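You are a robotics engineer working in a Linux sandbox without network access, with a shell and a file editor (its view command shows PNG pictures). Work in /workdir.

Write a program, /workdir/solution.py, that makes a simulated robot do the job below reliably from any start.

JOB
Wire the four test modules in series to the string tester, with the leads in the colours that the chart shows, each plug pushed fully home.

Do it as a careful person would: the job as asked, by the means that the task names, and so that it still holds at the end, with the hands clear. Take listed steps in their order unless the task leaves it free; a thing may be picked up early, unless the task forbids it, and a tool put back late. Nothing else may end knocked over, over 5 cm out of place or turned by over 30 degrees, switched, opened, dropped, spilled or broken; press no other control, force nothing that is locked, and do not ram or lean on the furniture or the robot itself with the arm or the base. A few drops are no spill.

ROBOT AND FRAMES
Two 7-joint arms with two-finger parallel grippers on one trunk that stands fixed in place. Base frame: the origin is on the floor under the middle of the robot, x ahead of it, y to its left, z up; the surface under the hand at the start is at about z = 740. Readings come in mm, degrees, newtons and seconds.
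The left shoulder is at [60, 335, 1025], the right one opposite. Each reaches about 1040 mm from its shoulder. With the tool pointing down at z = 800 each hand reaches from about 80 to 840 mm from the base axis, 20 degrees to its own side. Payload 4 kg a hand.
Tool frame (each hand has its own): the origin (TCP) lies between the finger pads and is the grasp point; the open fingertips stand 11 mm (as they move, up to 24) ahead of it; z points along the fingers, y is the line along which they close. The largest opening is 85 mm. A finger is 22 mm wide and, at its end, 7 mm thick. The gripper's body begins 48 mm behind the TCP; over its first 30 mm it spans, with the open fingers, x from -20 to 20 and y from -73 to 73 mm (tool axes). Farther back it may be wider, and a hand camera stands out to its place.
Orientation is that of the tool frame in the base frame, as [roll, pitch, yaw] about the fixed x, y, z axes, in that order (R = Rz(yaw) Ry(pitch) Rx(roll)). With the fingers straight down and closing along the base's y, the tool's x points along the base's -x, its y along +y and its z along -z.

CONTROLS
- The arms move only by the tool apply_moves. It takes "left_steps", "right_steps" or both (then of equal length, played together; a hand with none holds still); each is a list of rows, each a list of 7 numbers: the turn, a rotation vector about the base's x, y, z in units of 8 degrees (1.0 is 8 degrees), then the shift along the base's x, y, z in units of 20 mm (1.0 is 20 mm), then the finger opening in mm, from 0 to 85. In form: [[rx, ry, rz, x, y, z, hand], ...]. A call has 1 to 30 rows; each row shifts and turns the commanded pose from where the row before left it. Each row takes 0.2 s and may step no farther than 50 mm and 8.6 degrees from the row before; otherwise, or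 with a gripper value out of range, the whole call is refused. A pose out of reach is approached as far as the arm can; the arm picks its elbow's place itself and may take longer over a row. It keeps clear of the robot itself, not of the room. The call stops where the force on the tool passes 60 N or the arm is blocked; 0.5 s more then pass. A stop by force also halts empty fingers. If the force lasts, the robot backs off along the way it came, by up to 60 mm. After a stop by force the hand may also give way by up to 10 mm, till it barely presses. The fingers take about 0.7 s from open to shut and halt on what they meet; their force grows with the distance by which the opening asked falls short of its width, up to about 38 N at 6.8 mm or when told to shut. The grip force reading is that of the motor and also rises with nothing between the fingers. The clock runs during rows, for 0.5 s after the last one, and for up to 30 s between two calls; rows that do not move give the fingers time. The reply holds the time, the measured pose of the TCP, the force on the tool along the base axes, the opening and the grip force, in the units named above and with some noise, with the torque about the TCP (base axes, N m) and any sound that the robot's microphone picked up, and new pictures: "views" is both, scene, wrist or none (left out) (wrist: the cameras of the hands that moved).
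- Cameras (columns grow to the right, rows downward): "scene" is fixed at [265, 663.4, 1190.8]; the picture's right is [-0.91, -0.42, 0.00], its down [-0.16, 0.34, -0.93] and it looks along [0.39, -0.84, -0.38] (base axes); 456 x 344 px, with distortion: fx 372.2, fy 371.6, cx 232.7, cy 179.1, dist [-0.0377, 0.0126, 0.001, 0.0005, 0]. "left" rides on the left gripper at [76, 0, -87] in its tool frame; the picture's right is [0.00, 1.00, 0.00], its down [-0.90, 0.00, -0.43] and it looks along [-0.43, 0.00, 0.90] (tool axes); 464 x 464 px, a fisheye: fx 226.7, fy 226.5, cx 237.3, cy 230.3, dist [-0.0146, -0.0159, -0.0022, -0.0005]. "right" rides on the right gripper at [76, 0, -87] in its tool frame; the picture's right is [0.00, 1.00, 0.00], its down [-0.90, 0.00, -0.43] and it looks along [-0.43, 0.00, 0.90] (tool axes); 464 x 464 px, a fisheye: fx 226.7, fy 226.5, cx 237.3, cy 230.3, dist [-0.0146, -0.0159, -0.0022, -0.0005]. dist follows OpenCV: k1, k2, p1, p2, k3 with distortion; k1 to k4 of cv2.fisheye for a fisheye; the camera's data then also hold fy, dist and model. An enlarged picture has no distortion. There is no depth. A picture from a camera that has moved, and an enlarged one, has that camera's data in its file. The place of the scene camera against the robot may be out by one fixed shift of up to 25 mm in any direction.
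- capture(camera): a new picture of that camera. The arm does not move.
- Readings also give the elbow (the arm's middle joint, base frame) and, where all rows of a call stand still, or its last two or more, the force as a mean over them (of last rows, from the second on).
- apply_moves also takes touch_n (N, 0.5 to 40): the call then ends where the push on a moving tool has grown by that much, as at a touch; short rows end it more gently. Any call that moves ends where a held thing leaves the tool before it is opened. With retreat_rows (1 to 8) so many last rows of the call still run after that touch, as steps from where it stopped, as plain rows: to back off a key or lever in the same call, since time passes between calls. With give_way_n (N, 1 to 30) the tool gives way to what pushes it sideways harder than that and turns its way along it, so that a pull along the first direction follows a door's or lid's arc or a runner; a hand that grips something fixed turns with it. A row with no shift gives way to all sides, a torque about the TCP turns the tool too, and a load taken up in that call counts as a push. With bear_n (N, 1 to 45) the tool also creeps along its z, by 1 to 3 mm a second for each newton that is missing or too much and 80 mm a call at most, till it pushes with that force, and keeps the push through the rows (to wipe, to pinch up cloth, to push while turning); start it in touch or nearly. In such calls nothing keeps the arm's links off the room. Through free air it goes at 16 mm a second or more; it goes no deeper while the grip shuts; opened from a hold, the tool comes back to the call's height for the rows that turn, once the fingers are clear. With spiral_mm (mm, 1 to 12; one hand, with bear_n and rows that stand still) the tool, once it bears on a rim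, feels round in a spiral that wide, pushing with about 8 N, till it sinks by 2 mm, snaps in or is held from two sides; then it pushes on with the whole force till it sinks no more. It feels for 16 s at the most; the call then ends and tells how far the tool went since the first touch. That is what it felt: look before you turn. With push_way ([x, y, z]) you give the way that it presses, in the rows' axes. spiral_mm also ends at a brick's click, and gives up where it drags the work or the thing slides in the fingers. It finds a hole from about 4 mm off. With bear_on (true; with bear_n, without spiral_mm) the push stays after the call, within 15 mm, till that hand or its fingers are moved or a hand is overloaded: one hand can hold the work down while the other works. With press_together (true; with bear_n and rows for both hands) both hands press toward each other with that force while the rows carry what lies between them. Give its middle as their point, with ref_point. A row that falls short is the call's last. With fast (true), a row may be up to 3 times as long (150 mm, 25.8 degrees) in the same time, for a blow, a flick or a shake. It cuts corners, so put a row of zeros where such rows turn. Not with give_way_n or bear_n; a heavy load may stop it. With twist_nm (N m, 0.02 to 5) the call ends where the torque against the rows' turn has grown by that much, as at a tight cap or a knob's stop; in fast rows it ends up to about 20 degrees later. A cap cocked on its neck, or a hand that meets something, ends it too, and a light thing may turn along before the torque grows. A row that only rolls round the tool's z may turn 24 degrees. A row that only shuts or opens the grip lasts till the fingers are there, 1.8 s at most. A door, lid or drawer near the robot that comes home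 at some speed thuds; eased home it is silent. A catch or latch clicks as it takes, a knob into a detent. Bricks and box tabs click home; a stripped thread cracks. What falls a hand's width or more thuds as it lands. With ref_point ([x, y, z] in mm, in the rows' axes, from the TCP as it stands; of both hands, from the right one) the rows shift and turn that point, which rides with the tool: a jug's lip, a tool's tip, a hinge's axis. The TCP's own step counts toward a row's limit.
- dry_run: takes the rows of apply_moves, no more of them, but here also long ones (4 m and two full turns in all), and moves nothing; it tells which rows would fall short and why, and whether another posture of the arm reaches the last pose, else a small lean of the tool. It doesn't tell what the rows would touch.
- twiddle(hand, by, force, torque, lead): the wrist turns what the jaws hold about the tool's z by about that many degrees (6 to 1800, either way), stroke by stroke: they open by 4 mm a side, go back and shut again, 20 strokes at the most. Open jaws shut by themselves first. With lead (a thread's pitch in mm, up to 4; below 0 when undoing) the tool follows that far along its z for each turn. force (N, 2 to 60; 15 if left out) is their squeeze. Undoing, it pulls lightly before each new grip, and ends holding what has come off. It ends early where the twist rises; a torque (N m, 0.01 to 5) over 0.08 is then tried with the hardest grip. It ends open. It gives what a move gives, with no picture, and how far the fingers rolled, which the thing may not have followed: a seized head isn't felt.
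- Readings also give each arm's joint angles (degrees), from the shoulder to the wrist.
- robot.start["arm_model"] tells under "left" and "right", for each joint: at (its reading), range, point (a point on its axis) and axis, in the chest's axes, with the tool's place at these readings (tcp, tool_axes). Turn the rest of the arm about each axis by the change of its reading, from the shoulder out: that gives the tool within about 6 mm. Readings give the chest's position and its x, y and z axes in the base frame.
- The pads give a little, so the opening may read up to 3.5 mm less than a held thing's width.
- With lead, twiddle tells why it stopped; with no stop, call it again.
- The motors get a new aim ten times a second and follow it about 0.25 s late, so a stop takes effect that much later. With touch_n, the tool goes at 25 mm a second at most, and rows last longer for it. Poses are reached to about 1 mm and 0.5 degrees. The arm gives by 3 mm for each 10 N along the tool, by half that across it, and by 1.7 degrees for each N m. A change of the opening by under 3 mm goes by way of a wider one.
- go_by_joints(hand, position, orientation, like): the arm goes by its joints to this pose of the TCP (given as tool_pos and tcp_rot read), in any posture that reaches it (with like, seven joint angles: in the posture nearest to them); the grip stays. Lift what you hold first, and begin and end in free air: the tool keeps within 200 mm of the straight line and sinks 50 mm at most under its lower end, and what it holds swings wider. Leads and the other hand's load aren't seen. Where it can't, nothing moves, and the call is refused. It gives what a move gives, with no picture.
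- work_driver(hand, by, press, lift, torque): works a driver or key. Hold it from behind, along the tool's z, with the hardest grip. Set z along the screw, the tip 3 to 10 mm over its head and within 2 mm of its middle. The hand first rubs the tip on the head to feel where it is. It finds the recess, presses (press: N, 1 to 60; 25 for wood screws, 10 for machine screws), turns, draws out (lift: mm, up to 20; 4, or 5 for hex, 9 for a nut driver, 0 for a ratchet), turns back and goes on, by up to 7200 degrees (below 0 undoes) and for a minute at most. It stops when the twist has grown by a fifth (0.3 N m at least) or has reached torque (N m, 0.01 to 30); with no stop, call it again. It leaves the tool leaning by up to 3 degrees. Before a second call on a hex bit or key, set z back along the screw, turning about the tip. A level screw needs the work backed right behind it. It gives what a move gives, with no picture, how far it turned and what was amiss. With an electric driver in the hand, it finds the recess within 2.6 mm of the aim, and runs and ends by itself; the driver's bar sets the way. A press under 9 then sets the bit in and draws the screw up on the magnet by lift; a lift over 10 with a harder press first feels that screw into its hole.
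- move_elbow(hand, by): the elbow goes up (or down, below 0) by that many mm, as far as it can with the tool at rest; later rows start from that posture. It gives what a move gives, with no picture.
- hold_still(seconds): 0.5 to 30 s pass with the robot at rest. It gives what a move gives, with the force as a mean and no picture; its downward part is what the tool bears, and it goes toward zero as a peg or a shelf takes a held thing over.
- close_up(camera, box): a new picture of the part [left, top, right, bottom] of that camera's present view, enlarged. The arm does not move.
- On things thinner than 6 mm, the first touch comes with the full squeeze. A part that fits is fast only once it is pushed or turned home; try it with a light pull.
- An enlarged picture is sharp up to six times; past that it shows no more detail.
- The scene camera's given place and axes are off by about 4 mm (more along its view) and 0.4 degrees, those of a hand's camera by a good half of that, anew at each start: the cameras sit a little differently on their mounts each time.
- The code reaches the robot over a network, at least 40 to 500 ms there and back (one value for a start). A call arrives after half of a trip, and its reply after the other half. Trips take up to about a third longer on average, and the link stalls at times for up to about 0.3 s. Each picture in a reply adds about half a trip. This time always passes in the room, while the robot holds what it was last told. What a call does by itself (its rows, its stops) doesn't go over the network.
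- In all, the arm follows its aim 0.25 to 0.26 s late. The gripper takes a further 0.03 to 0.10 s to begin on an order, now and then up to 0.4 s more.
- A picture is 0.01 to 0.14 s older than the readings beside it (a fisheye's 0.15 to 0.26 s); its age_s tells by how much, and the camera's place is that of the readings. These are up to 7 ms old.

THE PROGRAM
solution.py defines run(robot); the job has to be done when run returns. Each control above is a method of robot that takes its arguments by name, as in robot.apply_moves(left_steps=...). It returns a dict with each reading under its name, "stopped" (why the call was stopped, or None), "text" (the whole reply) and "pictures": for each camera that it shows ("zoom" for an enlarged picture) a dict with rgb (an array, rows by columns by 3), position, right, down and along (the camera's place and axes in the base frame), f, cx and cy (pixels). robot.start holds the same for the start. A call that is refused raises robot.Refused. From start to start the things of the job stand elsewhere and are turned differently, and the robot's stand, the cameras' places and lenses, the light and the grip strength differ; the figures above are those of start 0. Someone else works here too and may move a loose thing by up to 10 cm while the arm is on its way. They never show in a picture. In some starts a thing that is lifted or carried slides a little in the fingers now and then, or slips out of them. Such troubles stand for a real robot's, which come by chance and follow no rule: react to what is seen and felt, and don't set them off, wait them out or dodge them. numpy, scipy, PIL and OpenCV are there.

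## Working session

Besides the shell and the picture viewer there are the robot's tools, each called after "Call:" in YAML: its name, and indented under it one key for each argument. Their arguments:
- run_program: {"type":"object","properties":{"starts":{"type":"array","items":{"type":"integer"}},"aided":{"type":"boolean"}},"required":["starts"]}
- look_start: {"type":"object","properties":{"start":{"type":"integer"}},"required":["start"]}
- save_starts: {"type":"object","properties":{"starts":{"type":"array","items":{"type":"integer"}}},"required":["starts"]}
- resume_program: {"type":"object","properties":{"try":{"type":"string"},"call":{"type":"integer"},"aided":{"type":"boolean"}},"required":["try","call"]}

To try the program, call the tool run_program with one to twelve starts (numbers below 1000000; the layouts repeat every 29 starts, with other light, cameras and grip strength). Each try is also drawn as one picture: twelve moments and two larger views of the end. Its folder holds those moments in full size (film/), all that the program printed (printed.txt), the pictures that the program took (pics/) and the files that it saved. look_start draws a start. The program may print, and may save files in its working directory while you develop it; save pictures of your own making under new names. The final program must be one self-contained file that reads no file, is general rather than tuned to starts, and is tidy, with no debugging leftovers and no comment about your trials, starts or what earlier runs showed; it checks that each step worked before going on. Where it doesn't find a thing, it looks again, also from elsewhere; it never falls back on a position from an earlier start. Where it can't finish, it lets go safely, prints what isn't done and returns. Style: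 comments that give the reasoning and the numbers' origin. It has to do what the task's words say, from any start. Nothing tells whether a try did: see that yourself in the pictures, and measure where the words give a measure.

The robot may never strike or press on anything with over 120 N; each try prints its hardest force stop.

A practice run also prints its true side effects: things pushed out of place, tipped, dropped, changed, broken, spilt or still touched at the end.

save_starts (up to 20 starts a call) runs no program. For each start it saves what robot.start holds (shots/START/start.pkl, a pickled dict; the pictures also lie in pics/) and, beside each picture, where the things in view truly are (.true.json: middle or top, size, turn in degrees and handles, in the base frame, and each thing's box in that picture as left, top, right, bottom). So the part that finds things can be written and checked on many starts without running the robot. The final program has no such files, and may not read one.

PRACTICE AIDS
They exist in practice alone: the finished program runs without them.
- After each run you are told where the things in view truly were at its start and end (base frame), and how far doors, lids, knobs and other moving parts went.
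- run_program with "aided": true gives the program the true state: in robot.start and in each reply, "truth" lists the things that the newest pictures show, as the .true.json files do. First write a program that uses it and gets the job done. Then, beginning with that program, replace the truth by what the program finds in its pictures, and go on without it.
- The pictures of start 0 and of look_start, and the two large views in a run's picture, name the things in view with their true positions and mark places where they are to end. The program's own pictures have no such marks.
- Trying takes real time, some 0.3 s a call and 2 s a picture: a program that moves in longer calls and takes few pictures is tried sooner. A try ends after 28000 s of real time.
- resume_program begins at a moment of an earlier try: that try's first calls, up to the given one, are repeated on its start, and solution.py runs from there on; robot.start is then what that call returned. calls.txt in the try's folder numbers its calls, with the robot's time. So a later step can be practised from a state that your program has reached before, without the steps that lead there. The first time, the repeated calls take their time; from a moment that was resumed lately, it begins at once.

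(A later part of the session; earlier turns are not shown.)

Call:
run_program:
  starts: [0,6,9,12,3,7]
  aided: true

```text
start 0: the program ran to its end; ended at 393 s after 220 calls; force stops 0; side effects: none; picture: runs/012_start0/film.png
truly, at the start (base frame, mm): black tester lead middle [512.0, -32.0, 743.0]; black banana plug middle [472.0, 101.0, 747.0], turned 63.0 degrees; black banana plug middle [512.0, 114.0, 747.0], turned 63.0 degrees; red tester lead middle [412.0, -195.0, 739.0]; red banana plug middle [472.0, -326.0, 747.0], turned -155.0 degrees; red banana plug middle [507.0, -303.0, 747.0], turned -155.0 degrees; blue link lead middle [556.0, 76.0, 743.0]; blue banana plug middle [560.0, 200.0, 747.0], turned 118.0 degrees; blue banana plug middle [596.0, 180.0, 747.0], turned 15.0 degrees; blue link lead middle [598.0, -185.0, 743.0]; blue banana plug middle [575.0, -65.0, 747.0], turned 142.0 degrees; blue banana plug middle [617.0, -64.0, 747.0], turned 135.0 degrees; blue link lead middle [643.0, -289.0, 757.0]; blue banana plug middle [584.0, -387.0, 747.0], turned 128.0 degrees; blue banana plug middle [620.0, -409.0, 747.0], turned 129.0 degrees
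truly, at the end (base frame, mm): black tester lead middle [678.0, 67.0, 800.0]; black banana plug middle [698.0, 215.0, 789.0], turned 1.0 degrees; black banana plug middle [698.0, -30.0, 790.0], turned -1.0 degrees; red tester lead middle [681.0, -177.0, 804.0]; red banana plug middle [698.0, -325.0, 789.0], turned 179.0 degrees; red banana plug middle [698.0, -80.0, 790.0], turned -180.0 degrees; blue link lead middle [687.0, 154.0, 810.0]; blue banana plug middle [698.0, 265.0, 790.0], turned 1.0 degrees; blue banana plug middle [698.0, 125.0, 790.0], turned -1.0 degrees; blue link lead middle [690.0, -72.0, 822.0]; blue banana plug middle [698.0, 75.0, 789.0], turned 88.0 degrees; blue banana plug middle [698.0, -185.0, 790.0], turned -1.0 degrees; blue link lead middle [688.0, -268.0, 804.0]; blue banana plug middle [698.0, -375.0, 790.0], turned 158.0 degrees; blue banana plug middle [698.0, -235.0, 790.0], turned -180.0 degrees; folded teal t-shirt middle [441.0, 628.0, 769.0], turned -89.0 degrees
real 642 cpu 12

start 6: the program ran to its end; ended at 510 s after 262 calls; force stops 0; side effects: none; picture: runs/012_start6/film.png
truly, at the start (base frame, mm): black tester lead middle [545.0, -5.0, 743.0]; black banana plug middle [543.0, 139.0, 747.0], turned 32.0 degrees; black banana plug middle [585.0, 133.0, 747.0], turned 130.0 degrees; red tester lead middle [552.0, -314.0, 743.0]; red banana plug middle [513.0, -448.0, 747.0], turned 113.0 degrees; red banana plug middle [554.0, -461.0, 747.0], turned 111.0 degrees; blue link lead middle [678.0, 81.0, 743.0]; blue banana plug middle [635.0, 194.0, 747.0], turned 162.0 degrees; blue banana plug middle [676.0, 204.0, 747.0], turned 60.0 degrees; blue link lead middle [670.0, -177.0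, 765.0]; blue banana plug middle [641.0, -89.0, 747.0], turned -164.0 degrees; blue banana plug middle [679.0, -72.0, 747.0], turned -170.0 degrees; blue link lead middle [619.0, -216.0, 744.0]; blue banana plug middle [590.0, -334.0, 747.0], turned 155.0 degrees; blue banana plug middle [632.0, -338.0, 747.0], turned 146.0 degrees
truly, at the end (base frame, mm): black tester lead middle [730.0, 17.0, 802.0]; black banana plug middle [748.0, 165.0, 790.0], turned 1.0 degrees; black banana plug middle [748.0, -80.0, 790.0], turned -1.0 degrees; red tester lead middle [732.0, -225.0, 805.0]; red banana plug middle [748.0, -375.0, 789.0], turned 180.0 degrees; red banana plug middle [748.0, -130.0, 793.0], turned -178.0 degrees; blue link lead middle [737.0, 111.0, 800.0]; blue banana plug middle [748.0, 215.0, 790.0], turned 91.0 degrees; blue banana plug middle [748.0, 75.0, 790.0], turned 1.0 degrees; blue link lead middle [735.0, -120.0, 807.0]; blue banana plug middle [748.0, 25.0, 790.0], turned 28.0 degrees; blue banana plug middle [748.0, -235.0, 790.0], turned 0.0 degrees; blue link lead middle [750.0, -309.0, 822.0]; blue banana plug middle [748.0, -425.0, 789.0], turned 91.0 degrees; blue banana plug middle [748.0, -285.0, 790.0], turned 155.0 degrees; corner cap middle [567.0, -650.0, 747.0], turned 4.0 degrees
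trying again: the plug did not snap in
real 911 cpu 14

start 9: the program ran to its end; ended at 367 s after 220 calls; force stops 0; side effects: none; picture: runs/012_start9/film.png
truly, at the start (base frame, mm): black tester lead middle [473.0, 140.0, 743.0]; black banana plug middle [540.0, 268.0, 747.0], turned -22.0 degrees; black banana plug middle [572.0, 244.0, 747.0], turned -25.0 degrees; red tester lead middle [503.0, -20.0, 743.0]; red banana plug middle [554.0, -155.0, 747.0], turned -176.0 degrees; red banana plug middle [591.0, -135.0, 747.0], turned -177.0 degrees; blue link lead middle [528.0, 247.0, 744.0]; blue banana plug middle [566.0, 362.0, 747.0], turned 134.0 degrees; blue banana plug middle [603.0, 344.0, 747.0], turned 135.0 degrees; blue link lead middle [652.0, -40.0, 743.0]; blue banana plug middle [592.0, 64.0, 747.0], turned 55.0 degrees; blue banana plug middle [633.0, 58.0, 747.0], turned 25.0 degrees; blue link lead middle [658.0, -180.0, 743.0]; blue banana plug middle [636.0, -294.0, 747.0], turned 170.0 degrees; blue banana plug middle [672.0, -272.0, 747.0], turned -170.0 degrees
truly, at the end (base frame, mm): black tester lead middle [731.0, 167.0, 802.0]; black banana plug middle [748.0, 315.0, 790.0], turned 0.0 degrees; black banana plug middle [748.0, 70.0, 790.0], turned 1.0 degrees; red tester lead middle [732.0, -74.0, 804.0]; red banana plug middle [748.0, -225.0, 790.0], turned -179.0 degrees; red banana plug middle [748.0, 20.0, 790.0], turned -179.0 degrees; blue link lead middle [733.0, 262.0, 799.0]; blue banana plug middle [748.0, 365.0, 790.0], turned 91.0 degrees; blue banana plug middle [748.0, 225.0, 790.0], turned -1.0 degrees; blue link lead middle [773.0, 41.0, 828.0]; blue banana plug middle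 [748.0, 175.0, 790.0], turned 2.0 degrees; blue banana plug middle [748.0, -85.0, 789.0], turned 0.0 degrees; blue link lead middle [745.0, -198.0, 807.0]; blue banana plug middle [748.0, -275.0, 790.0], turned 179.0 degrees; blue banana plug middle [748.0, -135.0, 790.0], turned -180.0 degrees; corner cap middle [567.0, -500.0, 747.0], turned 4.0 degrees
real 587 cpu 12

start 12: the program ran to its end; ended at 521 s after 316 calls; force stops 0; side effects: none; picture: runs/012_start12/film.png
truly, at the start (base frame, mm): black tester lead middle [558.0, 146.0, 743.0]; black banana plug middle [488.0, 272.0, 747.0], turned 61.0 degrees; black banana plug middle [528.0, 287.0, 747.0], turned 71.0 degrees; red tester lead middle [522.0, -140.0, 743.0]; red banana plug middle [449.0, -268.0, 747.0], turned -117.0 degrees; red banana plug middle [501.0, -280.0, 747.0], turned 73.0 degrees; blue link lead middle [583.0, 95.0, 743.0]; blue banana plug middle [545.0, 209.0, 747.0], turned 43.0 degrees; blue banana plug middle [587.0, 214.0, 747.0], turned 32.0 degrees; blue link lead middle [595.0, -116.0, 743.0]; blue banana plug middle [588.0, 6.0, 747.0], turned 128.0 degrees; blue banana plug middle [629.0, 1.0, 747.0], turned 125.0 degrees; blue link lead middle [502.0, -242.0, 744.0]; blue banana plug middle [489.0, -362.0, 747.0], turned 171.0 degrees; blue banana plug middle [531.0, -361.0, 747.0], turned 173.0 degrees; corner cap middle [517.0, -600.0, 747.0], turned 4.0 degrees
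truly, at the end (base frame, mm): black tester lead middle [688.0, 86.0, 813.0]; black banana plug middle [698.0, 215.0, 790.0], turned 24.0 degrees; black banana plug middle [698.0, -30.0, 790.0], turned 1.0 degrees; red tester lead middle [676.0, -223.0, 796.0]; red banana plug middle [698.0, -80.0, 790.0], turned -69.0 degrees; red banana plug middle [698.0, -325.0, 790.0], turned -179.0 degrees; blue link lead middle [683.0, 158.0, 810.0]; blue banana plug middle [698.0, 265.0, 789.0], turned -92.0 degrees; blue banana plug middle [698.0, 125.0, 790.0], turned -21.0 degrees; blue link lead middle [652.0, -194.0, 782.0]; blue banana plug middle [698.0, -185.0, 790.0], turned -83.0 degrees; blue banana plug middle [657.0, -49.0, 747.0], turned -177.0 degrees; blue link lead middle [679.0, -269.0, 797.0]; blue banana plug middle [698.0, -375.0, 790.0], turned 178.0 degrees; blue banana plug middle [698.0, -235.0, 790.0], turned -178.0 degrees
aside
aside
aside
trying again: the plug did not snap in
trying again: the blue plug lies where no hand can take it
trying again: the blue plug lies where no hand can take it
trying again: the blue plug lies where no hand can take it
trying again: the blue plug lies where no hand can take it
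trying again: the blue plug lies where no hand can take it
trying again: the blue plug lies where no hand can take it
real 1076 cpu 20

start 3: the program ran to its end; ended at 392 s after 236 calls; force stops 0; side effects: none; picture: runs/012_start3/film.png
truly, at the start (base frame, mm): black tester lead middle [517.0, 50.0, 743.0]; black banana plug middle [489.0, 192.0, 747.0], turned 44.0 degrees; black banana plug middle [531.0, 194.0, 747.0], turned 138.0 degrees; red tester lead middle [505.0, -113.0, 743.0]; red banana plug middle [494.0, -231.0, 747.0], turned -13.0 degrees; red banana plug middle [530.0, -252.0, 747.0], turned 22.0 degrees; blue link lead middle [631.0, 92.0, 743.0]; blue banana plug middle [577.0, 200.0, 747.0], turned 162.0 degrees; blue banana plug middle [617.0, 215.0, 747.0], turned 156.0 degrees; blue link lead middle [613.0, -191.0, 743.0]; blue banana plug middle [596.0, -70.0, 747.0], turned 141.0 degrees; blue banana plug middle [638.0, -71.0, 747.0], turned 73.0 degrees; blue link lead middle [482.0, -261.0, 747.0]; blue banana plug middle [495.0, -381.0, 747.0], turned 146.0 degrees; blue banana plug middle [535.0, -369.0, 747.0], turned 166.0 degrees
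truly, at the end (base frame, mm): black tester lead middle [679.0, 67.0, 802.0]; black banana plug middle [698.0, 215.0, 790.0], turned -1.0 degrees; black banana plug middle [698.0, -30.0, 790.0], turned 0.0 degrees; red tester lead middle [652.0, -211.0, 796.0]; red banana plug middle [698.0, -325.0, 790.0], turned -178.0 degrees; red banana plug middle [698.0, -80.0, 790.0], turned -157.0 degrees; blue link lead middle [686.0, 159.0, 801.0]; blue banana plug middle [698.0, 265.0, 790.0], turned 89.0 degrees; blue banana plug middle [698.0, 125.0, 790.0], turned -22.0 degrees; blue link lead middle [674.0, -215.0, 779.0]; blue banana plug middle [698.0, -185.0, 790.0], turned 0.0 degrees; blue banana plug middle [653.0, -75.0, 747.0], turned -170.0 degrees; blue link lead middle [681.0, -266.0, 795.0]; blue banana plug middle [698.0, -374.0, 790.0], turned 157.0 degrees; blue banana plug middle [698.0, -234.0, 790.0], turned -179.0 degrees
trying again: the blue plug lies where no hand can take it
aside
trying again: the blue plug lies where no hand can take it
trying again: the blue plug lies where no hand can take it
trying again: the plug is no longer where it was seen
trying again: the blue plug lies where no hand can take it
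real 607 cpu 20

start 7: the program ran to its end; ended at 546 s after 279 calls; force stops 0; side effects: none; picture: runs/012_start7/film.png
truly, at the start (base frame, mm): black tester lead middle [454.0, 41.0, 733.0]; black banana plug middle [503.0, 175.0, 748.0], turned -28.0 degrees; black banana plug middle [540.0, 155.0, 748.0], turned -28.0 degrees; red tester lead middle [471.0, -152.0, 741.0]; red banana plug middle [501.0, -294.0, 747.0], turned -169.0 degrees; red banana plug middle [540.0, -279.0, 747.0], turned -169.0 degrees; blue link lead middle [684.0, 178.0, 743.0]; blue banana plug middle [634.0, 285.0, 747.0], turned 165.0 degrees; blue banana plug middle [672.0, 302.0, 747.0], turned 152.0 degrees; blue link lead middle [656.0, -184.0, 743.0]; blue banana plug middle [589.0, -81.0, 747.0], turned 165.0 degrees; blue banana plug middle [628.0, -65.0, 747.0], turned 157.0 degrees; blue link lead middle [673.0, -275.0, 744.0]; blue banana plug middle [612.0, -376.0, 747.0], turned 101.0 degrees; blue banana plug middle [649.0, -395.0, 747.0], turned 14.0 degrees
truly, at the end (base frame, mm): black tester lead middle [730.0, 68.0, 801.0]; black banana plug middle [748.0, 215.0, 790.0], turned 1.0 degrees; black banana plug middle [748.0, -30.0, 790.0], turned 4.0 degrees; red tester lead middle [728.0, -173.0, 801.0]; red banana plug middle [748.0, -325.0, 790.0], turned 178.0 degrees; red banana plug middle [748.0, -80.0, 790.0], turned 180.0 degrees; blue link lead middle [733.0, 162.0, 801.0]; blue banana plug middle [748.0, 265.0, 790.0], turned 1.0 degrees; blue banana plug middle [748.0, 125.0, 790.0], turned 1.0 degrees; blue link lead middle [735.0, -69.0, 825.0]; blue banana plug middle [748.0, -185.0, 790.0], turned 1.0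 degrees; blue banana plug middle [748.0, 75.0, 790.0], turned 69.0 degrees; blue link lead middle [735.0, -266.0, 799.0]; blue banana plug middle [748.0, -375.0, 790.0], turned 157.0 degrees; blue banana plug middle [748.0, -235.0, 790.0], turned -179.0 degrees; folded teal t-shirt middle [491.0, 628.0, 769.0], turned -89.0 degrees
trying again: there is no room for the fingers
trying again: there is no room for the fingers
aside
aside
aside
real 851 cpu 16
```

```bash
cd /workdir; grep -h "push\|proud" runs/012_start6/dbg.txt | cut -c1-120; echo; grep -v "survey\|bear from\|>>\|joints" runs/012_start3/dbg.txt | tail -42 | cut -c1-150
```

```text
[ 39    82s   107r]   push True off [ 0.42 -0.11 -0.59] tilt [1.98 0.03] F [-0.3, 0.7, 1.4] w 13.9 SNAP
[ 42    85s   112r]   proud module 3 - -0.6087246368671231 [[748.0, -235.0, 790.0]]
[ 60   125s   169r]   push True off [ 1.24 -0.53 -0.65] tilt [1.74 0.26] F [0.0, 0.7, 0.1] w 15.7 SNAP
[ 63   128s   173r]   proud module 2 + 0.20842432725532944 [[748.0, 25.0, 790.0]]
[ 79   170s   227r]   push True off [ 0.57  0.17 -0.99] tilt [ 1.31 -0.37] F [0.6, 0.5, 1.1] w 15.7 SNAP
[ 82   172s   231r]   proud module 3 + -0.2872691504599061 [[748.0, -285.0, 790.0]]
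[ 99   201s   281r]   push True off [ 0.42  0.2  -0.33] tilt [1.72 0.08] F [0.6, -0.6, 1.2] w 13.9 SNAP
[102   204s   286r]   proud module 4 - 0.048149390780622525 [[748.0, -425.0, 789.0]]
[119   235s   336r]   push True off [-0.18  0.24 -0.3 ] tilt [ 1.79 -0.11] F [1.5, -0.5, 1.4] w 14.1 SNAP
[122   238s   341r]   proud module 2 - -1.0290961530162122 [[748.0, 75.0, 790.0]]
[138   274s   400r]   push True off [ 0.04  0.04 -1.01] tilt [ 1.84 -0.14] F [0.5, -1.1, 1.6] w 14.1 SNAP
[141   277s   404r]   proud module 1 + -0.44667182090665847 [[748.0, 215.0, 790.0]]
[158   310s   462r]   push True off [-0.59  0.19 -0.79] tilt [ 1.18 -0.25] F [0.8, -0.6, 1.4] w 14.2 SNAP
[161   313s   470r]   proud tester - -0.8617398492037864 [[748.0, -80.0, 790.0]]
[177   343s   523r]   push True off [-0.32  0.15 -0.76] tilt [1.3  0.19] F [0.2, 0.4, 1.3] w 13.7 SNAP
[180   345s   529r]   proud module 1 - -0.3498905077830159 [[748.0, 165.0, 790.0]]
[196   372s   582r]   push False off [ 0.34 -0.36  2.58] tilt [1.25 0.13] F [1.5, 0.0, 1.4] w 13.9 
[202   398s   657r]   push False off [-0.11 -0.41  1.93] tilt [0.94 0.16] F [4.4, 0.1, 6.1] w 13.9 
[208   407s   688r]   push False off [ 1.14 -0.09  2.56] tilt [-0.73  0.16] F [-0.9, 0.6, 1.6] w 13.9 
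[214   433s   763r]   push False off [1.25 0.56 1.71] tilt [ 0.11 -0.14] F [-8.2, -8.9, 10.6] w 13.9 
[236   473s   846r]   push True off [ 0.58 -0.41  3.99] tilt [1.98 0.65] F [-1.1, -1.1, 3.3] w 13.7 SNAP
[239   475s   852r]   proud tester + 3.9456832834939632 [[748.0, -130.0, 793.0]]
[255   503s   902r]   push True off [ 0.59  0.02 -0.43] tilt [ 1.41 -0.28] F [0.3, -0.6, 0.4] w 14.0 SNAP
[258   505s   905r]   proud module 4 + 0.053599621703483535 [[748.0, -375.0, 789.0]]

[149   257s   389r]   proud tester + -0.6235502807319335 [[698.0, -80.0, 790.0]]
[153   263s   397r] NEXT red[ 533.4 -220.5  747.3] b-137 p0 s0.98 err[0.4 0.5 0.3] module 4 + clutter 0.00
[154   263s   398r]   measure 1 red[ 532.6 -221.   747.3] b-136 p0 s1.00 err[-0.4 -0.   0.3]
[154   263s   398r]   plan module 4 + right 66 0 [ 540. -214.  768.  404.   24.] 
[157   269s   403r]   measure 2 red[ 532.7 -221.1  747.4] b-136 p-0 s0.94 err[-0.3 -0.1  0.4]
[160   273s   406r]   picked w 14.1 err [-0.33  0.42 -0.28] (66, 4.5)
[162   276s   415r]   held [-0.34  0.33 -0.04] [ 0.   -1.24 -0.68] red[ 592.5 -323.8  834.7] b179 p-54 s1.00 err[-0.5  0.2 -0.3]
[166   286s   435r]   push True off [-0.3  -0.32 -0.76] tilt [1.54 0.43] F [1.4, -0.1, -0.4] w 14.1 SNAP
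[169   288s   442r]   proud module 4 + -0.8312608940710788 [[698.0, -325.0, 790.0]]
[173   294s   449r] NEXT blue[597.4 -67.4 747.3] b87 p0 s0.90 err[1.4 2.6 0.3] module 3 - clutter 0.00
[174   294s   451r]   measure 1 blue[596.8 -69.5 747.3] b87 p-0 s1.00 err[0.8 0.5 0.3]
[174   294s   451r]   plan module 3 - right 66 0 [596. -79. 770. 267.  24.] 
[177   301s   456r]   measure 2 blue[596.2 -69.6 747.4] b87 p-0 s0.98 err[0.2 0.4 0.4]
[180   305s   460r]   picked w 13.7 err [-1.02 -0.44 -0.16] (66, 2.3)
[182   309s   470r]   held [0.11 0.46 0.03] [-0.   -0.56  0.27] blue[ 593.2 -184.6  834.9] b-180 p-54 s1.00 err[-0.8 -0.6 -0.1]
[185   316s   492r]   push True off [ 0.69 -0.23 -0.58] tilt [ 1.42 -0.07] F [-0.3, -0.1, 0.6] w 13.7 SNAP
[188   319s   499r]   proud module 3 - 0.1689417853993973 [[698.0, -185.0, 790.0]]
[192   325s   506r] NEXT blue[653.2 -72.  747.3] b99 p0 s0.82 err[0.2 2.  0.3] module 2 + clutter 0.74
[193   325s   508r]   measure 1 blue[652.9 -74.  747.3] b98 p0 s0.83 err[-0.1  0.   0.3]
[193   325s   509r]   plan module 2 + NONE blue[652.9 -74.  747.3] b98 p0 s0.83 err[-0.1  0.   0.3]
[193   325s   509r] PRINT trying again: the blue plug lies where no hand can take it
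[197   330s   515r] NEXT blue[652.7 -71.4 747.3] b99 p0 s0.83 err[-0.3  2.6  0.3] module 2 + clutter 0.54
[198   330s   518r]   measure 1 blue[649.5 -75.1 755.3] b78 p-31 s0.84 err[-3.5 -1.1  8.3]
[198   330s   518r]   plan module 2 + NONE blue[649.5 -75.1 755.3] b78 p-31 s0.84 err[-3.5 -1.1  8.3]
[207   351s   548r]   ASIDE blue[649.5 -75.1 755.3] b78 p-31 s0.84 err[-3.5 -0.1  8.3] -> blue[ 596.5 -128.2  747.3] b90 p0 s0.00 err[-56.5 -53.2   0.
[211   354s   554r] NEXT blue[653.  -73.  747.3] b100 p0 s0.86 err[-0.   2.   0.3] module 2 + clutter 0.47
[212   354s   556r]   measure 1 blue[653.2 -74.7 747.3] b100 p-0 s0.85 err[0.2 0.3 0.3]
[212   354s   556r]   plan module 2 + NONE blue[653.2 -74.7 747.3] b100 p-0 s0.85 err[0.2 0.3 0.3]
[212   354s   556r] PRINT trying again: the blue plug lies where no hand can take it
[216   360s   563r] NEXT blue[653.  -73.  747.3] b100 p0 s0.84 err[-0.   2.   0.3] module 2 + clutter 0.55
[217   360s   565r]   measure 1 blue[653.4 -74.4 747.3] b100 p-0 s0.86 err[0.4 0.6 0.3]
[217   360s   565r] PRINT trying again: the blue plug lies where no hand can take it
[221   364s   572r] NEXT blue[652.9 -71.8 747.3] b100 p0 s0.82 err[-0.1  3.2  0.3] module 2 + clutter 0.48
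[222   364s   574r]   measure 1 blue[ 633.7 -103.3  788.6] b77 p-32 s0.86 err[-19.3 -28.3  41.6]
[222   364s   575r]   plan module 2 + right 66 0 [ 635. -100.  813.  257.   -8.] repose
[226   378s   588r]   measure 2 blue[650.8 -92.4 763.4] b68 p-59 s0.19 err[ -2.2 -17.4  16.4]
[226   378s   588r]   measure 1 blue[652.  -83.7 756.3] b87 p-47 s0.30 err[-1.  -8.7  9.3]
[228   384s   593r] PRINT trying again: the plug is no longer where it was seen
[232   389s   599r] NEXT blue[653.3 -73.6 747.3] b101 p0 s0.85 err[0.3 1.4 0.3] module 2 + clutter 0.46
[233   389s   602r]   measure 1 blue[652.7 -75.  747.3] b100 p-0 s0.84 err[-0.3  0.   0.3]
[233   389s   602r] PRINT trying again: the blue plug lies where no hand can take it
[236   389s   607r] END [['bla', [698.0, 215.0, 790.0], [698.0, -30.0, 790.0]], ['red', [698.0, -325.0, 790.0], [698.0, -80.0, 790.0]], ['blu', [698.0
```

```bash
cd /workdir && ls && wc -l src/* && cat src/a_head.py
```

```text
dev
pics
runs
shots
solution.py
src
start0
view
  102 src/a_head.py
  340 src/b_vision.py
  125 src/c_rig.py
  213 src/d_arm.py
  469 src/e_job.py
 1249 total
"""Wire four test modules in series to the string tester.

A plug lies flat and has to go in upright.  It is gripped with the fingers at 66 degrees to its
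pin, so the hand leans 24 degrees to pick it up and 66 degrees, towards the robot, to push it in.
Held like that, the hand's own camera looks along the plug and sees both the pin and the socket.

Lengths are in mm and places in the base frame.  Sizes of the things were measured in enlarged
pictures; those of the hand and the cameras come from the robot's description.
"""
import copy
import itertools

import cv2
import numpy as np
from scipy.ndimage import map_coordinates
from scipy.optimize import least_squares
from scipy.spatial.transform import Rotation

HANDS = ("left", "right")
UP = np.array([0.0, 0.0, 1.0])

# The wall chart: (colour of the lead, one socket, the other socket).
CHART = (("blue", "module 1 +", "module 2 -"),
         ("blue", "module 2 +", "module 3 -"),
         ("blue", "module 3 +", "module 4 -"),
         ("black", "module 1 -", "tester -"),
         ("red", "tester +", "module 4 +"))
COLOURS = ("blue", "black", "red")

# The units are bolted down in one row; this is how far each stands to the left of the tester.
UNITS = {"module 1": 295.0, "module 2": 155.0, "tester": 0.0, "module 3": -155.0, "module 4": -295.0}
SOCKET_PITCH = 50.0     # between the two sockets of a unit
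DISC_RADIUS = 10.0      # the red (+) or black (-) disc round each hole
BOX_HEIGHT = 36.0       # of the discs above the bench
BENCH_Z = 740.0         # from the robot's description; refined from the sockets

# A plug, along its axis from its middle: the pin's tip, the body's front, the boot's end.
TIP, FRONT, BOOT_END = 30.3, 13.5, -30.5
HALF_WIDTH = 7.0        # the body is a rounded square of 14 mm
# Its parts as rings: (place on the axis, half width, exponent of the superellipse).
PLUG_PARTS = {"body": ((FRONT, 5.8, 4), (FRONT - 1, 6.8, 4), (-16.5, 6.87, 4), (-19.5, 4.9, 4)),
              "boot": ((-19.5, 4.1, 2), (BOOT_END, 2.65, 2)),
              "pin": ((FRONT, 1.8, 2), (TIP - 1.1, 1.8, 2), (TIP, 1.0, 2)),
              "cable": ((BOOT_END, 2.3, 2), (BOOT_END - 15.0, 3.0, 2))}


class Failed(Exception):
    """A step did not work; the text says which."""


def unit(v):
    v = np.asarray(v, float)
    return v / np.maximum(np.linalg.norm(v, axis=-1, keepdims=True), 1e-9)


def turn(axis, degrees):
    return Rotation.from_rotvec(unit(axis) * np.radians(degrees)).as_matrix()


def rotvec(matrix):
    return Rotation.from_matrix(matrix).as_rotvec()


def frame_along(axis, up=UP):
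    """Axes (as columns) whose x is `axis` and whose z is as near to `up` as can be."""
    x = unit(axis)
    y = np.cross(up, x)
    y = unit(y if np.linalg.norm(y) > 1e-3 else np.cross([1.0, 0.0, 0.0], x))
    return np.column_stack([x, y, np.cross(x, y)])


def hand_axes(bearing, lean):
    """Tool axes with the camera on the side `bearing` (degrees from the base's x), and the hand
    leaning to that side by `lean` degrees from straight down."""
    return turn(UP, bearing) @ turn([0, 1, 0], lean) @ np.diag([1.0, -1.0, -1.0])


class Pose:
    """A place and three axes (columns); `a @ b` is the pose b, given in a, in a's parent frame."""

    def __init__(self, at, axes):
        self.at, self.axes = np.array(at, float), np.array(axes, float)

    def __matmul__(self, other):
        return Pose(self.place(other.at), self.axes @ other.axes)

    def inverse(self):
        return Pose(-self.axes.T @ self.at, self.axes.T)

    def place(self, points):
        return np.asarray(points, float) @ self.axes.T + self.at

    def local(self, points):
        return (np.asarray(points, float) - self.at) @ self.axes

    def shifted(self, by):
        return Pose(self.at + by, self.axes)

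    def nudged(self, step):
        """Shifted by step[:3] and turned by the rotation vector step[3:], both in its own axes."""
        return self @ Pose(step[:3], Rotation.from_rotvec(step[3:]).as_matrix())
```

```bash
cd /workdir && cat src/b_vision.py
```

```text
# ---------------------------------------------------------------------------------- pictures

BENCH_RGB = np.array([150.0, 140.0, 118.0])     # pictures are balanced so that the bench has this


class View:
    """One picture of a hand's camera.  Its pose is worked out from the tool's, because the place
    that comes with a picture wanders by a millimetre against that."""

    def __init__(self, picture, tool, mount, gain):
        self.tool, self.pose = tool, tool @ mount
        self.focal = np.array([picture["f"], picture.get("fy", picture["f"])])
        self.centre = np.array([picture["cx"], picture["cy"]])
        self.bend = picture["dist"] if picture.get("model") == "fisheye" else None
        self.rgb = (np.asarray(picture["rgb"], float) * gain).astype(np.float32)
        self.tints = {}

    def project(self, points):
        x, y, z = np.moveaxis(self.pose.local(points), -1, 0)
        if self.bend is None:
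            scale = 1 / np.maximum(z, 1e-3)
        else:
            r = np.hypot(x, y) + 1e-9
            angle = np.arctan2(r, z)
            scale = angle * np.polyval([*self.bend[::-1], 1.0], angle ** 2) / r
        return np.stack([x * scale, y * scale], -1) * self.focal + self.centre

    def shows(self, points):
        """Whether points are in the picture and not behind the nearly shut fingers, which stand up
        to 4 degrees under the camera's axis, with their knuckles lower down at both sides."""
        x, y, z = np.moveaxis(self.pose.local(points), -1, 0)
        pixel = self.project(points)
        return ((pixel > 1).all(-1) & (pixel < np.array(self.rgb.shape[1::-1]) - 2).all(-1)
                & (np.hypot(x, y) < 1.8 * z) & (y < 0.06 * z + 0.5 * np.maximum(0, abs(x) - 0.25 * z)))

    def mm_per_pixel(self, point):
        return np.linalg.norm(point - self.pose.at) / self.focal[0]

    def tint(self, colour):
        """How like a plug of that colour each pixel is: about 0 on the bench and 1 on the plug."""
        if colour not in self.tints:
            r, g, b = cv2.split(cv2.GaussianBlur(self.rgb, (0, 0), 0.6))
            if colour == "blue":
                tint = (np.minimum(b - r, 2 * (b - g)) / (b + r + 20) + 0.05) / 0.45
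            elif colour == "red":
                tint = ((r - np.maximum(g, b)) / (r + g + 20) - 0.05) / 0.36
            elif colour == "dark":
                tint = (350 - r - g) / 200
            elif colour == "disc":
                tint = (170 - g) / 120      # red or black, on the white of a unit's top
            else:
                # Dark, and not merely a dark blue or the beige of a shadow on the bench.
                top = np.maximum(np.maximum(r, g), b)
                tint = (130 - top) / 85 - 2 * np.maximum(0, abs(b - r) / (b + r + 20) - 0.05)
            self.tints[colour] = np.clip(tint, 0, 1.1)
        return self.tints[colour]

    def read(self, image, points):
        return read_pixels(image, self.project(points))


def covered(views, points):
    """The share of the points at which any lead is seen."""
    return (np.max([mosaic(views, colour, points)[0] for colour in COLOURS], 0) > 0.5).mean()


def read_pixels(image, pixels):
    if image.ndim == 3:
        return np.stack([read_pixels(layer, pixels) for layer in cv2.split(image)], -1)
    return map_coordinates(image, [pixels[..., 1], pixels[..., 0]], order=1, mode="nearest")


def grid(xs, ys, z):
    x, y = np.meshgrid(xs, ys, indexing="ij")
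    return np.stack([x, y, np.full(x.shape, float(z))], -1)


def mosaic(views, colour, points):
    """The tint at the points, each from the view that sees it most steeply; and which are seen."""
    tint, best = np.zeros(points.shape[:-1], np.float32), np.zeros(points.shape[:-1])
    for view in views:
        steep = unit(view.pose.at - points)[..., 2] * view.shows(points)
        better = steep > best
        tint[better] = view.read(view.tint(colour), points[better])
        best[better] = steep[better]
    return tint, best > 0


# ---------------------------------------------------------------------------------- plugs

def _patch(along, across):
    return np.array([(s, t) for s in along for t in across], float)


# What a plug looks like from the side: points (along, across) and what their tint counts for.
# A bare cable fills a third of the body and goes on past its front, so it scores about nothing.
PLUG_PATCHES = ((_patch(np.linspace(-15, 11, 9), (-4.5, 4.5)), 0.6),
                (_patch(np.linspace(-15, 11, 9), (0,)), 0.2),
                (_patch((-22, -26, -30, -34), (0,)), 0.2),
                (_patch(np.linspace(-15, 11, 9), (-11, 11)), -0.5),
                (_patch((-25, -29), (-7, 7)), -0.2),
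                (_patch((20, 24), (-4, 0, 4)), -0.3))
PLUG_POINTS = np.vstack([points for points, _ in PLUG_PATCHES])
PLUG_WEIGHTS = np.concatenate([np.full(len(points), w / len(points)) for points, w in PLUG_PATCHES])


class Plug:
    """A plug as seen: its pose has x along the pin.  `score` is about 0.9 for a clear sight."""

    def __init__(self, colour, pose, score):
        self.colour, self.pose, self.score, self.view = colour, pose, score, None


def likeness(view, colour, centres, axes):
    """For plugs supposed at these centres along these axes, how well a view bears each out."""
    side = unit(np.cross(axes, centres - view.pose.at))
    points = centres[:, None] + PLUG_POINTS[:, :1] * axes[:, None] + PLUG_POINTS[:, 1:] * side[:, None]
    shown = view.shows(centres + FRONT * axes) & view.shows(centres - FRONT * axes)
    return shown * (view.read(view.tint(colour), points) @ PLUG_WEIGHTS)


def spot_plugs(view, colour, points, cell):
    """Plugs in one view, taken to lie flat in the plane of a grid of points `cell` apart."""
    tint, seen = mosaic([view], colour, points)
    reach = int(40 / cell)
    bearings = np.radians(np.arange(0, 360, 15))
    scores = []
    for bearing in bearings:
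        c, s = np.cos(bearing), np.sin(bearing)
        cells = np.round(PLUG_POINTS @ [[c, s], [-s, c]] / cell).astype(int) + reach
        kernel = np.zeros((2 * reach + 1,) * 2, np.float32)
        np.add.at(kernel, tuple(cells.T), PLUG_WEIGHTS)
        scores.append(cv2.filter2D(tint, -1, kernel, borderType=cv2.BORDER_CONSTANT))
    best = np.max(scores, 0) * cv2.erode(seen.astype(np.uint8), np.ones((reach // 2,) * 2))
    peaks = np.argwhere((best > 0.4) & (best == cv2.dilate(best, np.ones((5, 5)))))
    plugs, rng = [], np.random.default_rng(0)
    for i, j in sorted(peaks, key=lambda ij: -best[tuple(ij)])[:16]:
        centre, bearing = points[i, j], bearings[np.argmax([score[i, j] for score in scores])]
        for spread in (1.0, 0.4):
            centres = centre + rng.normal(size=(120, 3)) * [1.5 * spread, 1.5 * spread, 0]
            angles = bearing + rng.normal(size=120) * 0.12 * spread
            axes = np.column_stack([np.cos(angles), np.sin(angles), 0 * angles])
            score = likeness(view, colour, centres, axes)
            top = np.argsort(-score)[:8]
            centre, bearing = centres[top].mean(0), angles[top].mean()
        axis = [np.cos(bearing), np.sin(bearing), 0]
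        plugs.append(Plug(colour, Pose(centre, frame_along(axis)), score[top].mean()))
    return distinct(plugs)


def distinct(plugs):
    """The best of each bunch of sightings that overlap, as two real plugs cannot."""
    kept = []
    for plug in sorted(plugs, key=lambda p: -p.score):
        if all((abs(other.pose.local(plug.pose.at)) > [30, 11, 14]).any() for other in kept):
            kept.append(plug)
    return kept


def in_line(view, plug, seat):
    """Whether a sighting is only the look, from that view, of a plug in its seat."""
    pixels = view.project(seat.place([[s, 0, 0] for s in range(-30, 15, 5)]))
    return np.linalg.norm(pixels - view.project(plug.pose.at), axis=1).min() * view.mm_per_pixel(seat.at) < 10


PAD_CORNER = np.array([11.0, 0.0, 23.5])      # in the tool frame: the pads' top edge in a picture


def _rings(part):
    angle = np.linspace(0, 2 * np.pi, 24, endpoint=False)
    round_ = np.column_stack([np.cos(angle), np.sin(angle)])
    return np.vstack([np.column_stack([np.full(24, s), r * np.sign(round_) * abs(round_) ** (2 / n)])
                      for s, r, n in part])


PLUG_RINGS = {name: _rings(part) for name, part in PLUG_PARTS.items()}


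def outline(view, pose, parts):
    """Points of the plug (in its own frame) on its outline in a view, and the outward normals."""
    hulls = {}
    for name, ring in PLUG_RINGS.items():
        pixels = view.project(pose.place(ring)).astype(np.float32)
        order = cv2.convexHull(pixels, returnPoints=False).ravel()
        hulls[name] = (ring[order], pixels[order])
    spacing = max(1.5, min(8.0, 1.2 / view.mm_per_pixel(pose.at)))
    points, normals = [], []
    for name in parts:
        ring, pixels = hulls[name]
        run = np.r_[0, np.cumsum(np.linalg.norm(np.roll(pixels, -1, 0) - pixels, axis=1))]
        for at in np.arange(0, run[-1], spacing):
            i = np.searchsorted(run, at, "right") - 1
            j, share = (i + 1) % len(ring), (at - run[i]) / (run[i + 1] - run[i])
            pixel = pixels[i] + share * (pixels[j] - pixels[i])
            if any(cv2.pointPolygonTest(hull, pixel.tolist(), True) > -0.4 * spacing
                   for other, (_, hull) in hulls.items() if other != name):
                continue
            normal = unit((pixels[j] - pixels[i])[::-1] * [1, -1])
            points.append(ring[i] + share * (ring[j] - ring[i]))
            normals.append(normal * np.sign(normal @ (pixel - pixels.mean(0))))
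    return np.reshape(points, (-1, 3)), np.reshape(normals, (-1, 2))


def find_edges(profiles, offsets):
    """Where each row of `profiles` (the strength of an edge at these offsets) peaks, and how high.
    Nearer peaks are favoured, so that the edges of neighbouring things count for less."""
    favoured = profiles * np.exp(-0.5 * (offsets / offsets[-1]) ** 2)
    rows, i = np.arange(len(profiles)), np.clip(favoured.argmax(1), 1, len(offsets) - 2)
    low, mid, high = (profiles[rows, i + k] for k in (-1, 0, 1))
    between = np.clip(0.5 * (low - high) / np.minimum(low - 2 * mid + high, -1e-6), -1, 1)
    return offsets[i] + between * (offsets[1] - offsets[0]), mid


def seek_outline(view, colour, pose, reach, held):
    """Looks for the plug's edge within `reach` mm of each point of its outline.  Gives the points,
    their normals, the pixels of the edges and how distinct those are, from 0 to 1."""
    points, normals = outline(view, pose, ("body", "boot", "pin") if held else ("body", "boot"))
    pixels = view.project(pose.place(points))
    if held:
        # Only the rear stands clear of the pads; of the rest, what is seen between them counts.
        clear = pixels[:, 1] < view.project(view.tool.place(PAD_CORNER))[1] - 4
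        shown = clear | (abs(view.tool.local(pose.place(points))[:, 1]) < 5)
    else:
        shown = view.shows(pose.place(points))
    points, normals, pixels = points[shown], normals[shown], pixels[shown]
    scale = view.mm_per_pixel(pose.at)
    offsets = np.linspace(-1, 1, 25) * max(reach / scale, 1.5)
    line = pixels[:, None] + offsets[:, None] * normals[:, None]
    inner, outer = (line + way * normals[:, None] * max(1.2, 0.25 / scale) for way in (-1, 1))
    strength = read_pixels(view.tint(colour), inner) - read_pixels(view.tint(colour), outer)
    if held:
        # At so flat an angle the front and the pin mirror the bench; they are only darker than it.
        front = points[:, 0] > 0
        strength[front] = (read_pixels(view.tint("dark"), inner) - read_pixels(view.tint("dark"), outer))[front]
    shift, drop = find_edges(strength, offsets)
    return points, normals, pixels + shift[:, None] * normals, np.clip(drop / 0.25, 0, 1)


def fit_outline(views, colour, pose, slack, reaches, roll=0.0, held=False):
    """Moves a plug until its outline lies on the edges found in the views.  `slack` is how far it
    may be off from `pose`: shifts, then turns, in those axes.  The score of the plug that it gives
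    is the share of its outline that has an edge just there; its pose leaves the roll out."""
    def posed(step):
        shift, (twist, *swing) = (step * slack)[:3], (step * slack)[3:]
        return pose.nudged([*shift, 0, *swing]).nudged([0, 0, 0, roll + twist, 0, 0])

    step = np.zeros(6)
    for reach in reaches:
        found = [(view, *seek_outline(view, colour, posed(step), reach, held)) for view in views]

        def misses(step):
            moved = posed(step)
            return np.concatenate([((view.project(moved.place(points)) - pixels) * normals).sum(1)
                                   * view.mm_per_pixel(moved.at)
                                   for view, points, normals, pixels, _ in found])

        weights = np.concatenate([f[-1] for f in found])
        # An edge is good to about a pixel; two views agree no better than the arm's 0.3 mm.
        noise = np.concatenate([np.full(len(f[1]), np.hypot(0.3 if len(views) > 1 else 0.2,
                                                            f[0].mm_per_pixel(pose.at))) for f in found])
        for _ in range(3):
            miss = misses(step)
            slope = np.column_stack([(misses(step + 1e-3 * e) - miss) / 1e-3 for e in np.eye(6)])
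            trust = weights / noise ** 2 / (1 + (miss / (0.4 * reach)) ** 2) ** 2
            normal = slope.T @ (slope * trust[:, None]) + np.eye(6)
            step = step - np.linalg.solve(normal, slope.T @ (miss * trust) + step)
    hits = (abs(misses(step)) < 1.3 * noise) & (weights > 0.5)
    return Plug(colour, pose.nudged(step * slack * [1, 1, 1, 0, 1, 1]), hits.sum() / max(len(hits), 25 if held else 50))


def pitched(bearing, pitch):
    bearing, pitch = np.radians(bearing), np.radians(pitch)
    return np.stack([np.cos(bearing) * np.cos(pitch), np.sin(bearing) * np.cos(pitch),
                     np.sin(pitch) + 0 * bearing], -1)


def angles_of(axis):
    """The bearing and the pitch of a unit vector, in degrees."""
    return np.degrees(np.arctan2(axis[1], axis[0])), np.degrees(np.arcsin(np.clip(axis[2], -1, 1)))


# How a loose plug may lie: (height of its middle over the bench, pitch of its pin).  Mostly it is
# flat; else another cable or its own holds one end up, or it is on top of a unit.
LIES = ((HALF_WIDTH, 0), (11, -12), (11, 12), (16, -28), (23, -45), (BOX_HEIGHT + HALF_WIDTH, 0),
        (30, -70), (50, -30), (22, 30), (70, -45))


def best_of(plugs):
    return max(plugs, key=lambda plug: plug.score)


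def measure_plug(views, sighting, bench):
    """A loose plug as enlarged views show it, the newest last.  The sighting was made in the first
    of them; it may be wrong along that line of sight, in pitch, and end for end."""
    colour, rng = sighting.colour, np.random.default_rng(0)
    bearing, pitch = angles_of(sighting.pose.axes[:, 0])
    ray, height = sighting.pose.at - views[0].pose.at, sighting.pose.at[2] - bench
    best = Plug(colour, sighting.pose, 0.0)
    for height, pitch in ([(height, pitch)] if abs(height - HALF_WIDTH) > 1 else []) + list(LIES):
        centre = sighting.pose.at + ray * (bench + height - sighting.pose.at[2]) / ray[2]
        heading = bearing
        for spread in (1.0, 0.5, 0.2):
            centres = centre + rng.normal(size=(400, 3)) * [5 * spread, 5 * spread, 0]
            headings = heading + rng.normal(size=400) * 18 * spread
            if spread == 1.0:
                headings[::3] += 180
            score = likeness(views[-1], colour, centres, pitched(headings, pitch))
            top = np.argsort(-score)[:12]
            top = top[abs(headings[top] - headings[top[0]]) < 60]
            centre, heading = centres[top].mean(0), headings[top].mean()
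        if score.max() < 0.35:
            continue
        # One view tells height and pitch poorly, so a flat lie is kept unless another is clearly
        # better.  A twist in its cable can hold a plug rolled onto an edge, 1 mm higher.
        flat = (height, pitch) == LIES[0]
        for roll in (0, 0.4, -0.4, np.pi / 4):
            pose = Pose(centre, frame_along(pitched(heading, pitch))).nudged([0, 0, abs(roll) * 1.3, 0, 0, 0])
            slack = [5, 5, 0.2, 0.1, 0.01, 0.2] if flat else [5, 5, 4, 0.15, 0.15, 0.2]
            plug = fit_outline(views, colour, pose, slack, [4, 3, 2, 1.2, 1], roll)
            plug.score -= 0 if flat else 0.08
            if plug.pose.place([[FRONT, 0, 0], [-16, 0, 0]])[:, 2].min() > bench + 4:
                best = best_of([best, plug])
            if best.score > 0.85:
                return best
    return best


def measure_held(view, colour, expected, width):
    """A plug between fingers that are `width` apart.  The pads keep it in the plane between them,
    so it can only have slid and tipped in that plane.  A width over 14 mm means it is rolled."""
    best = Plug(colour, expected, 0.0)
    for pitch, up in itertools.product((0, 0.17, -0.17, 0.4, -0.4), (0, 3, -3, 6, -6)):
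        for roll in (0,) if width < 14.4 else (0.3, -0.3, np.pi / 4):
            plug = fit_outline([view], colour, expected.nudged([0, 0, up, 0, pitch, 0]),
                               [2, 0.7, 2, 0.15, 0.1, 0.02], [2.5, 1.5, 1, 0.6, 0.6], roll, held=True)
            best = best_of([best, plug])
        if best.score > 0.8:
            break
    return best
```

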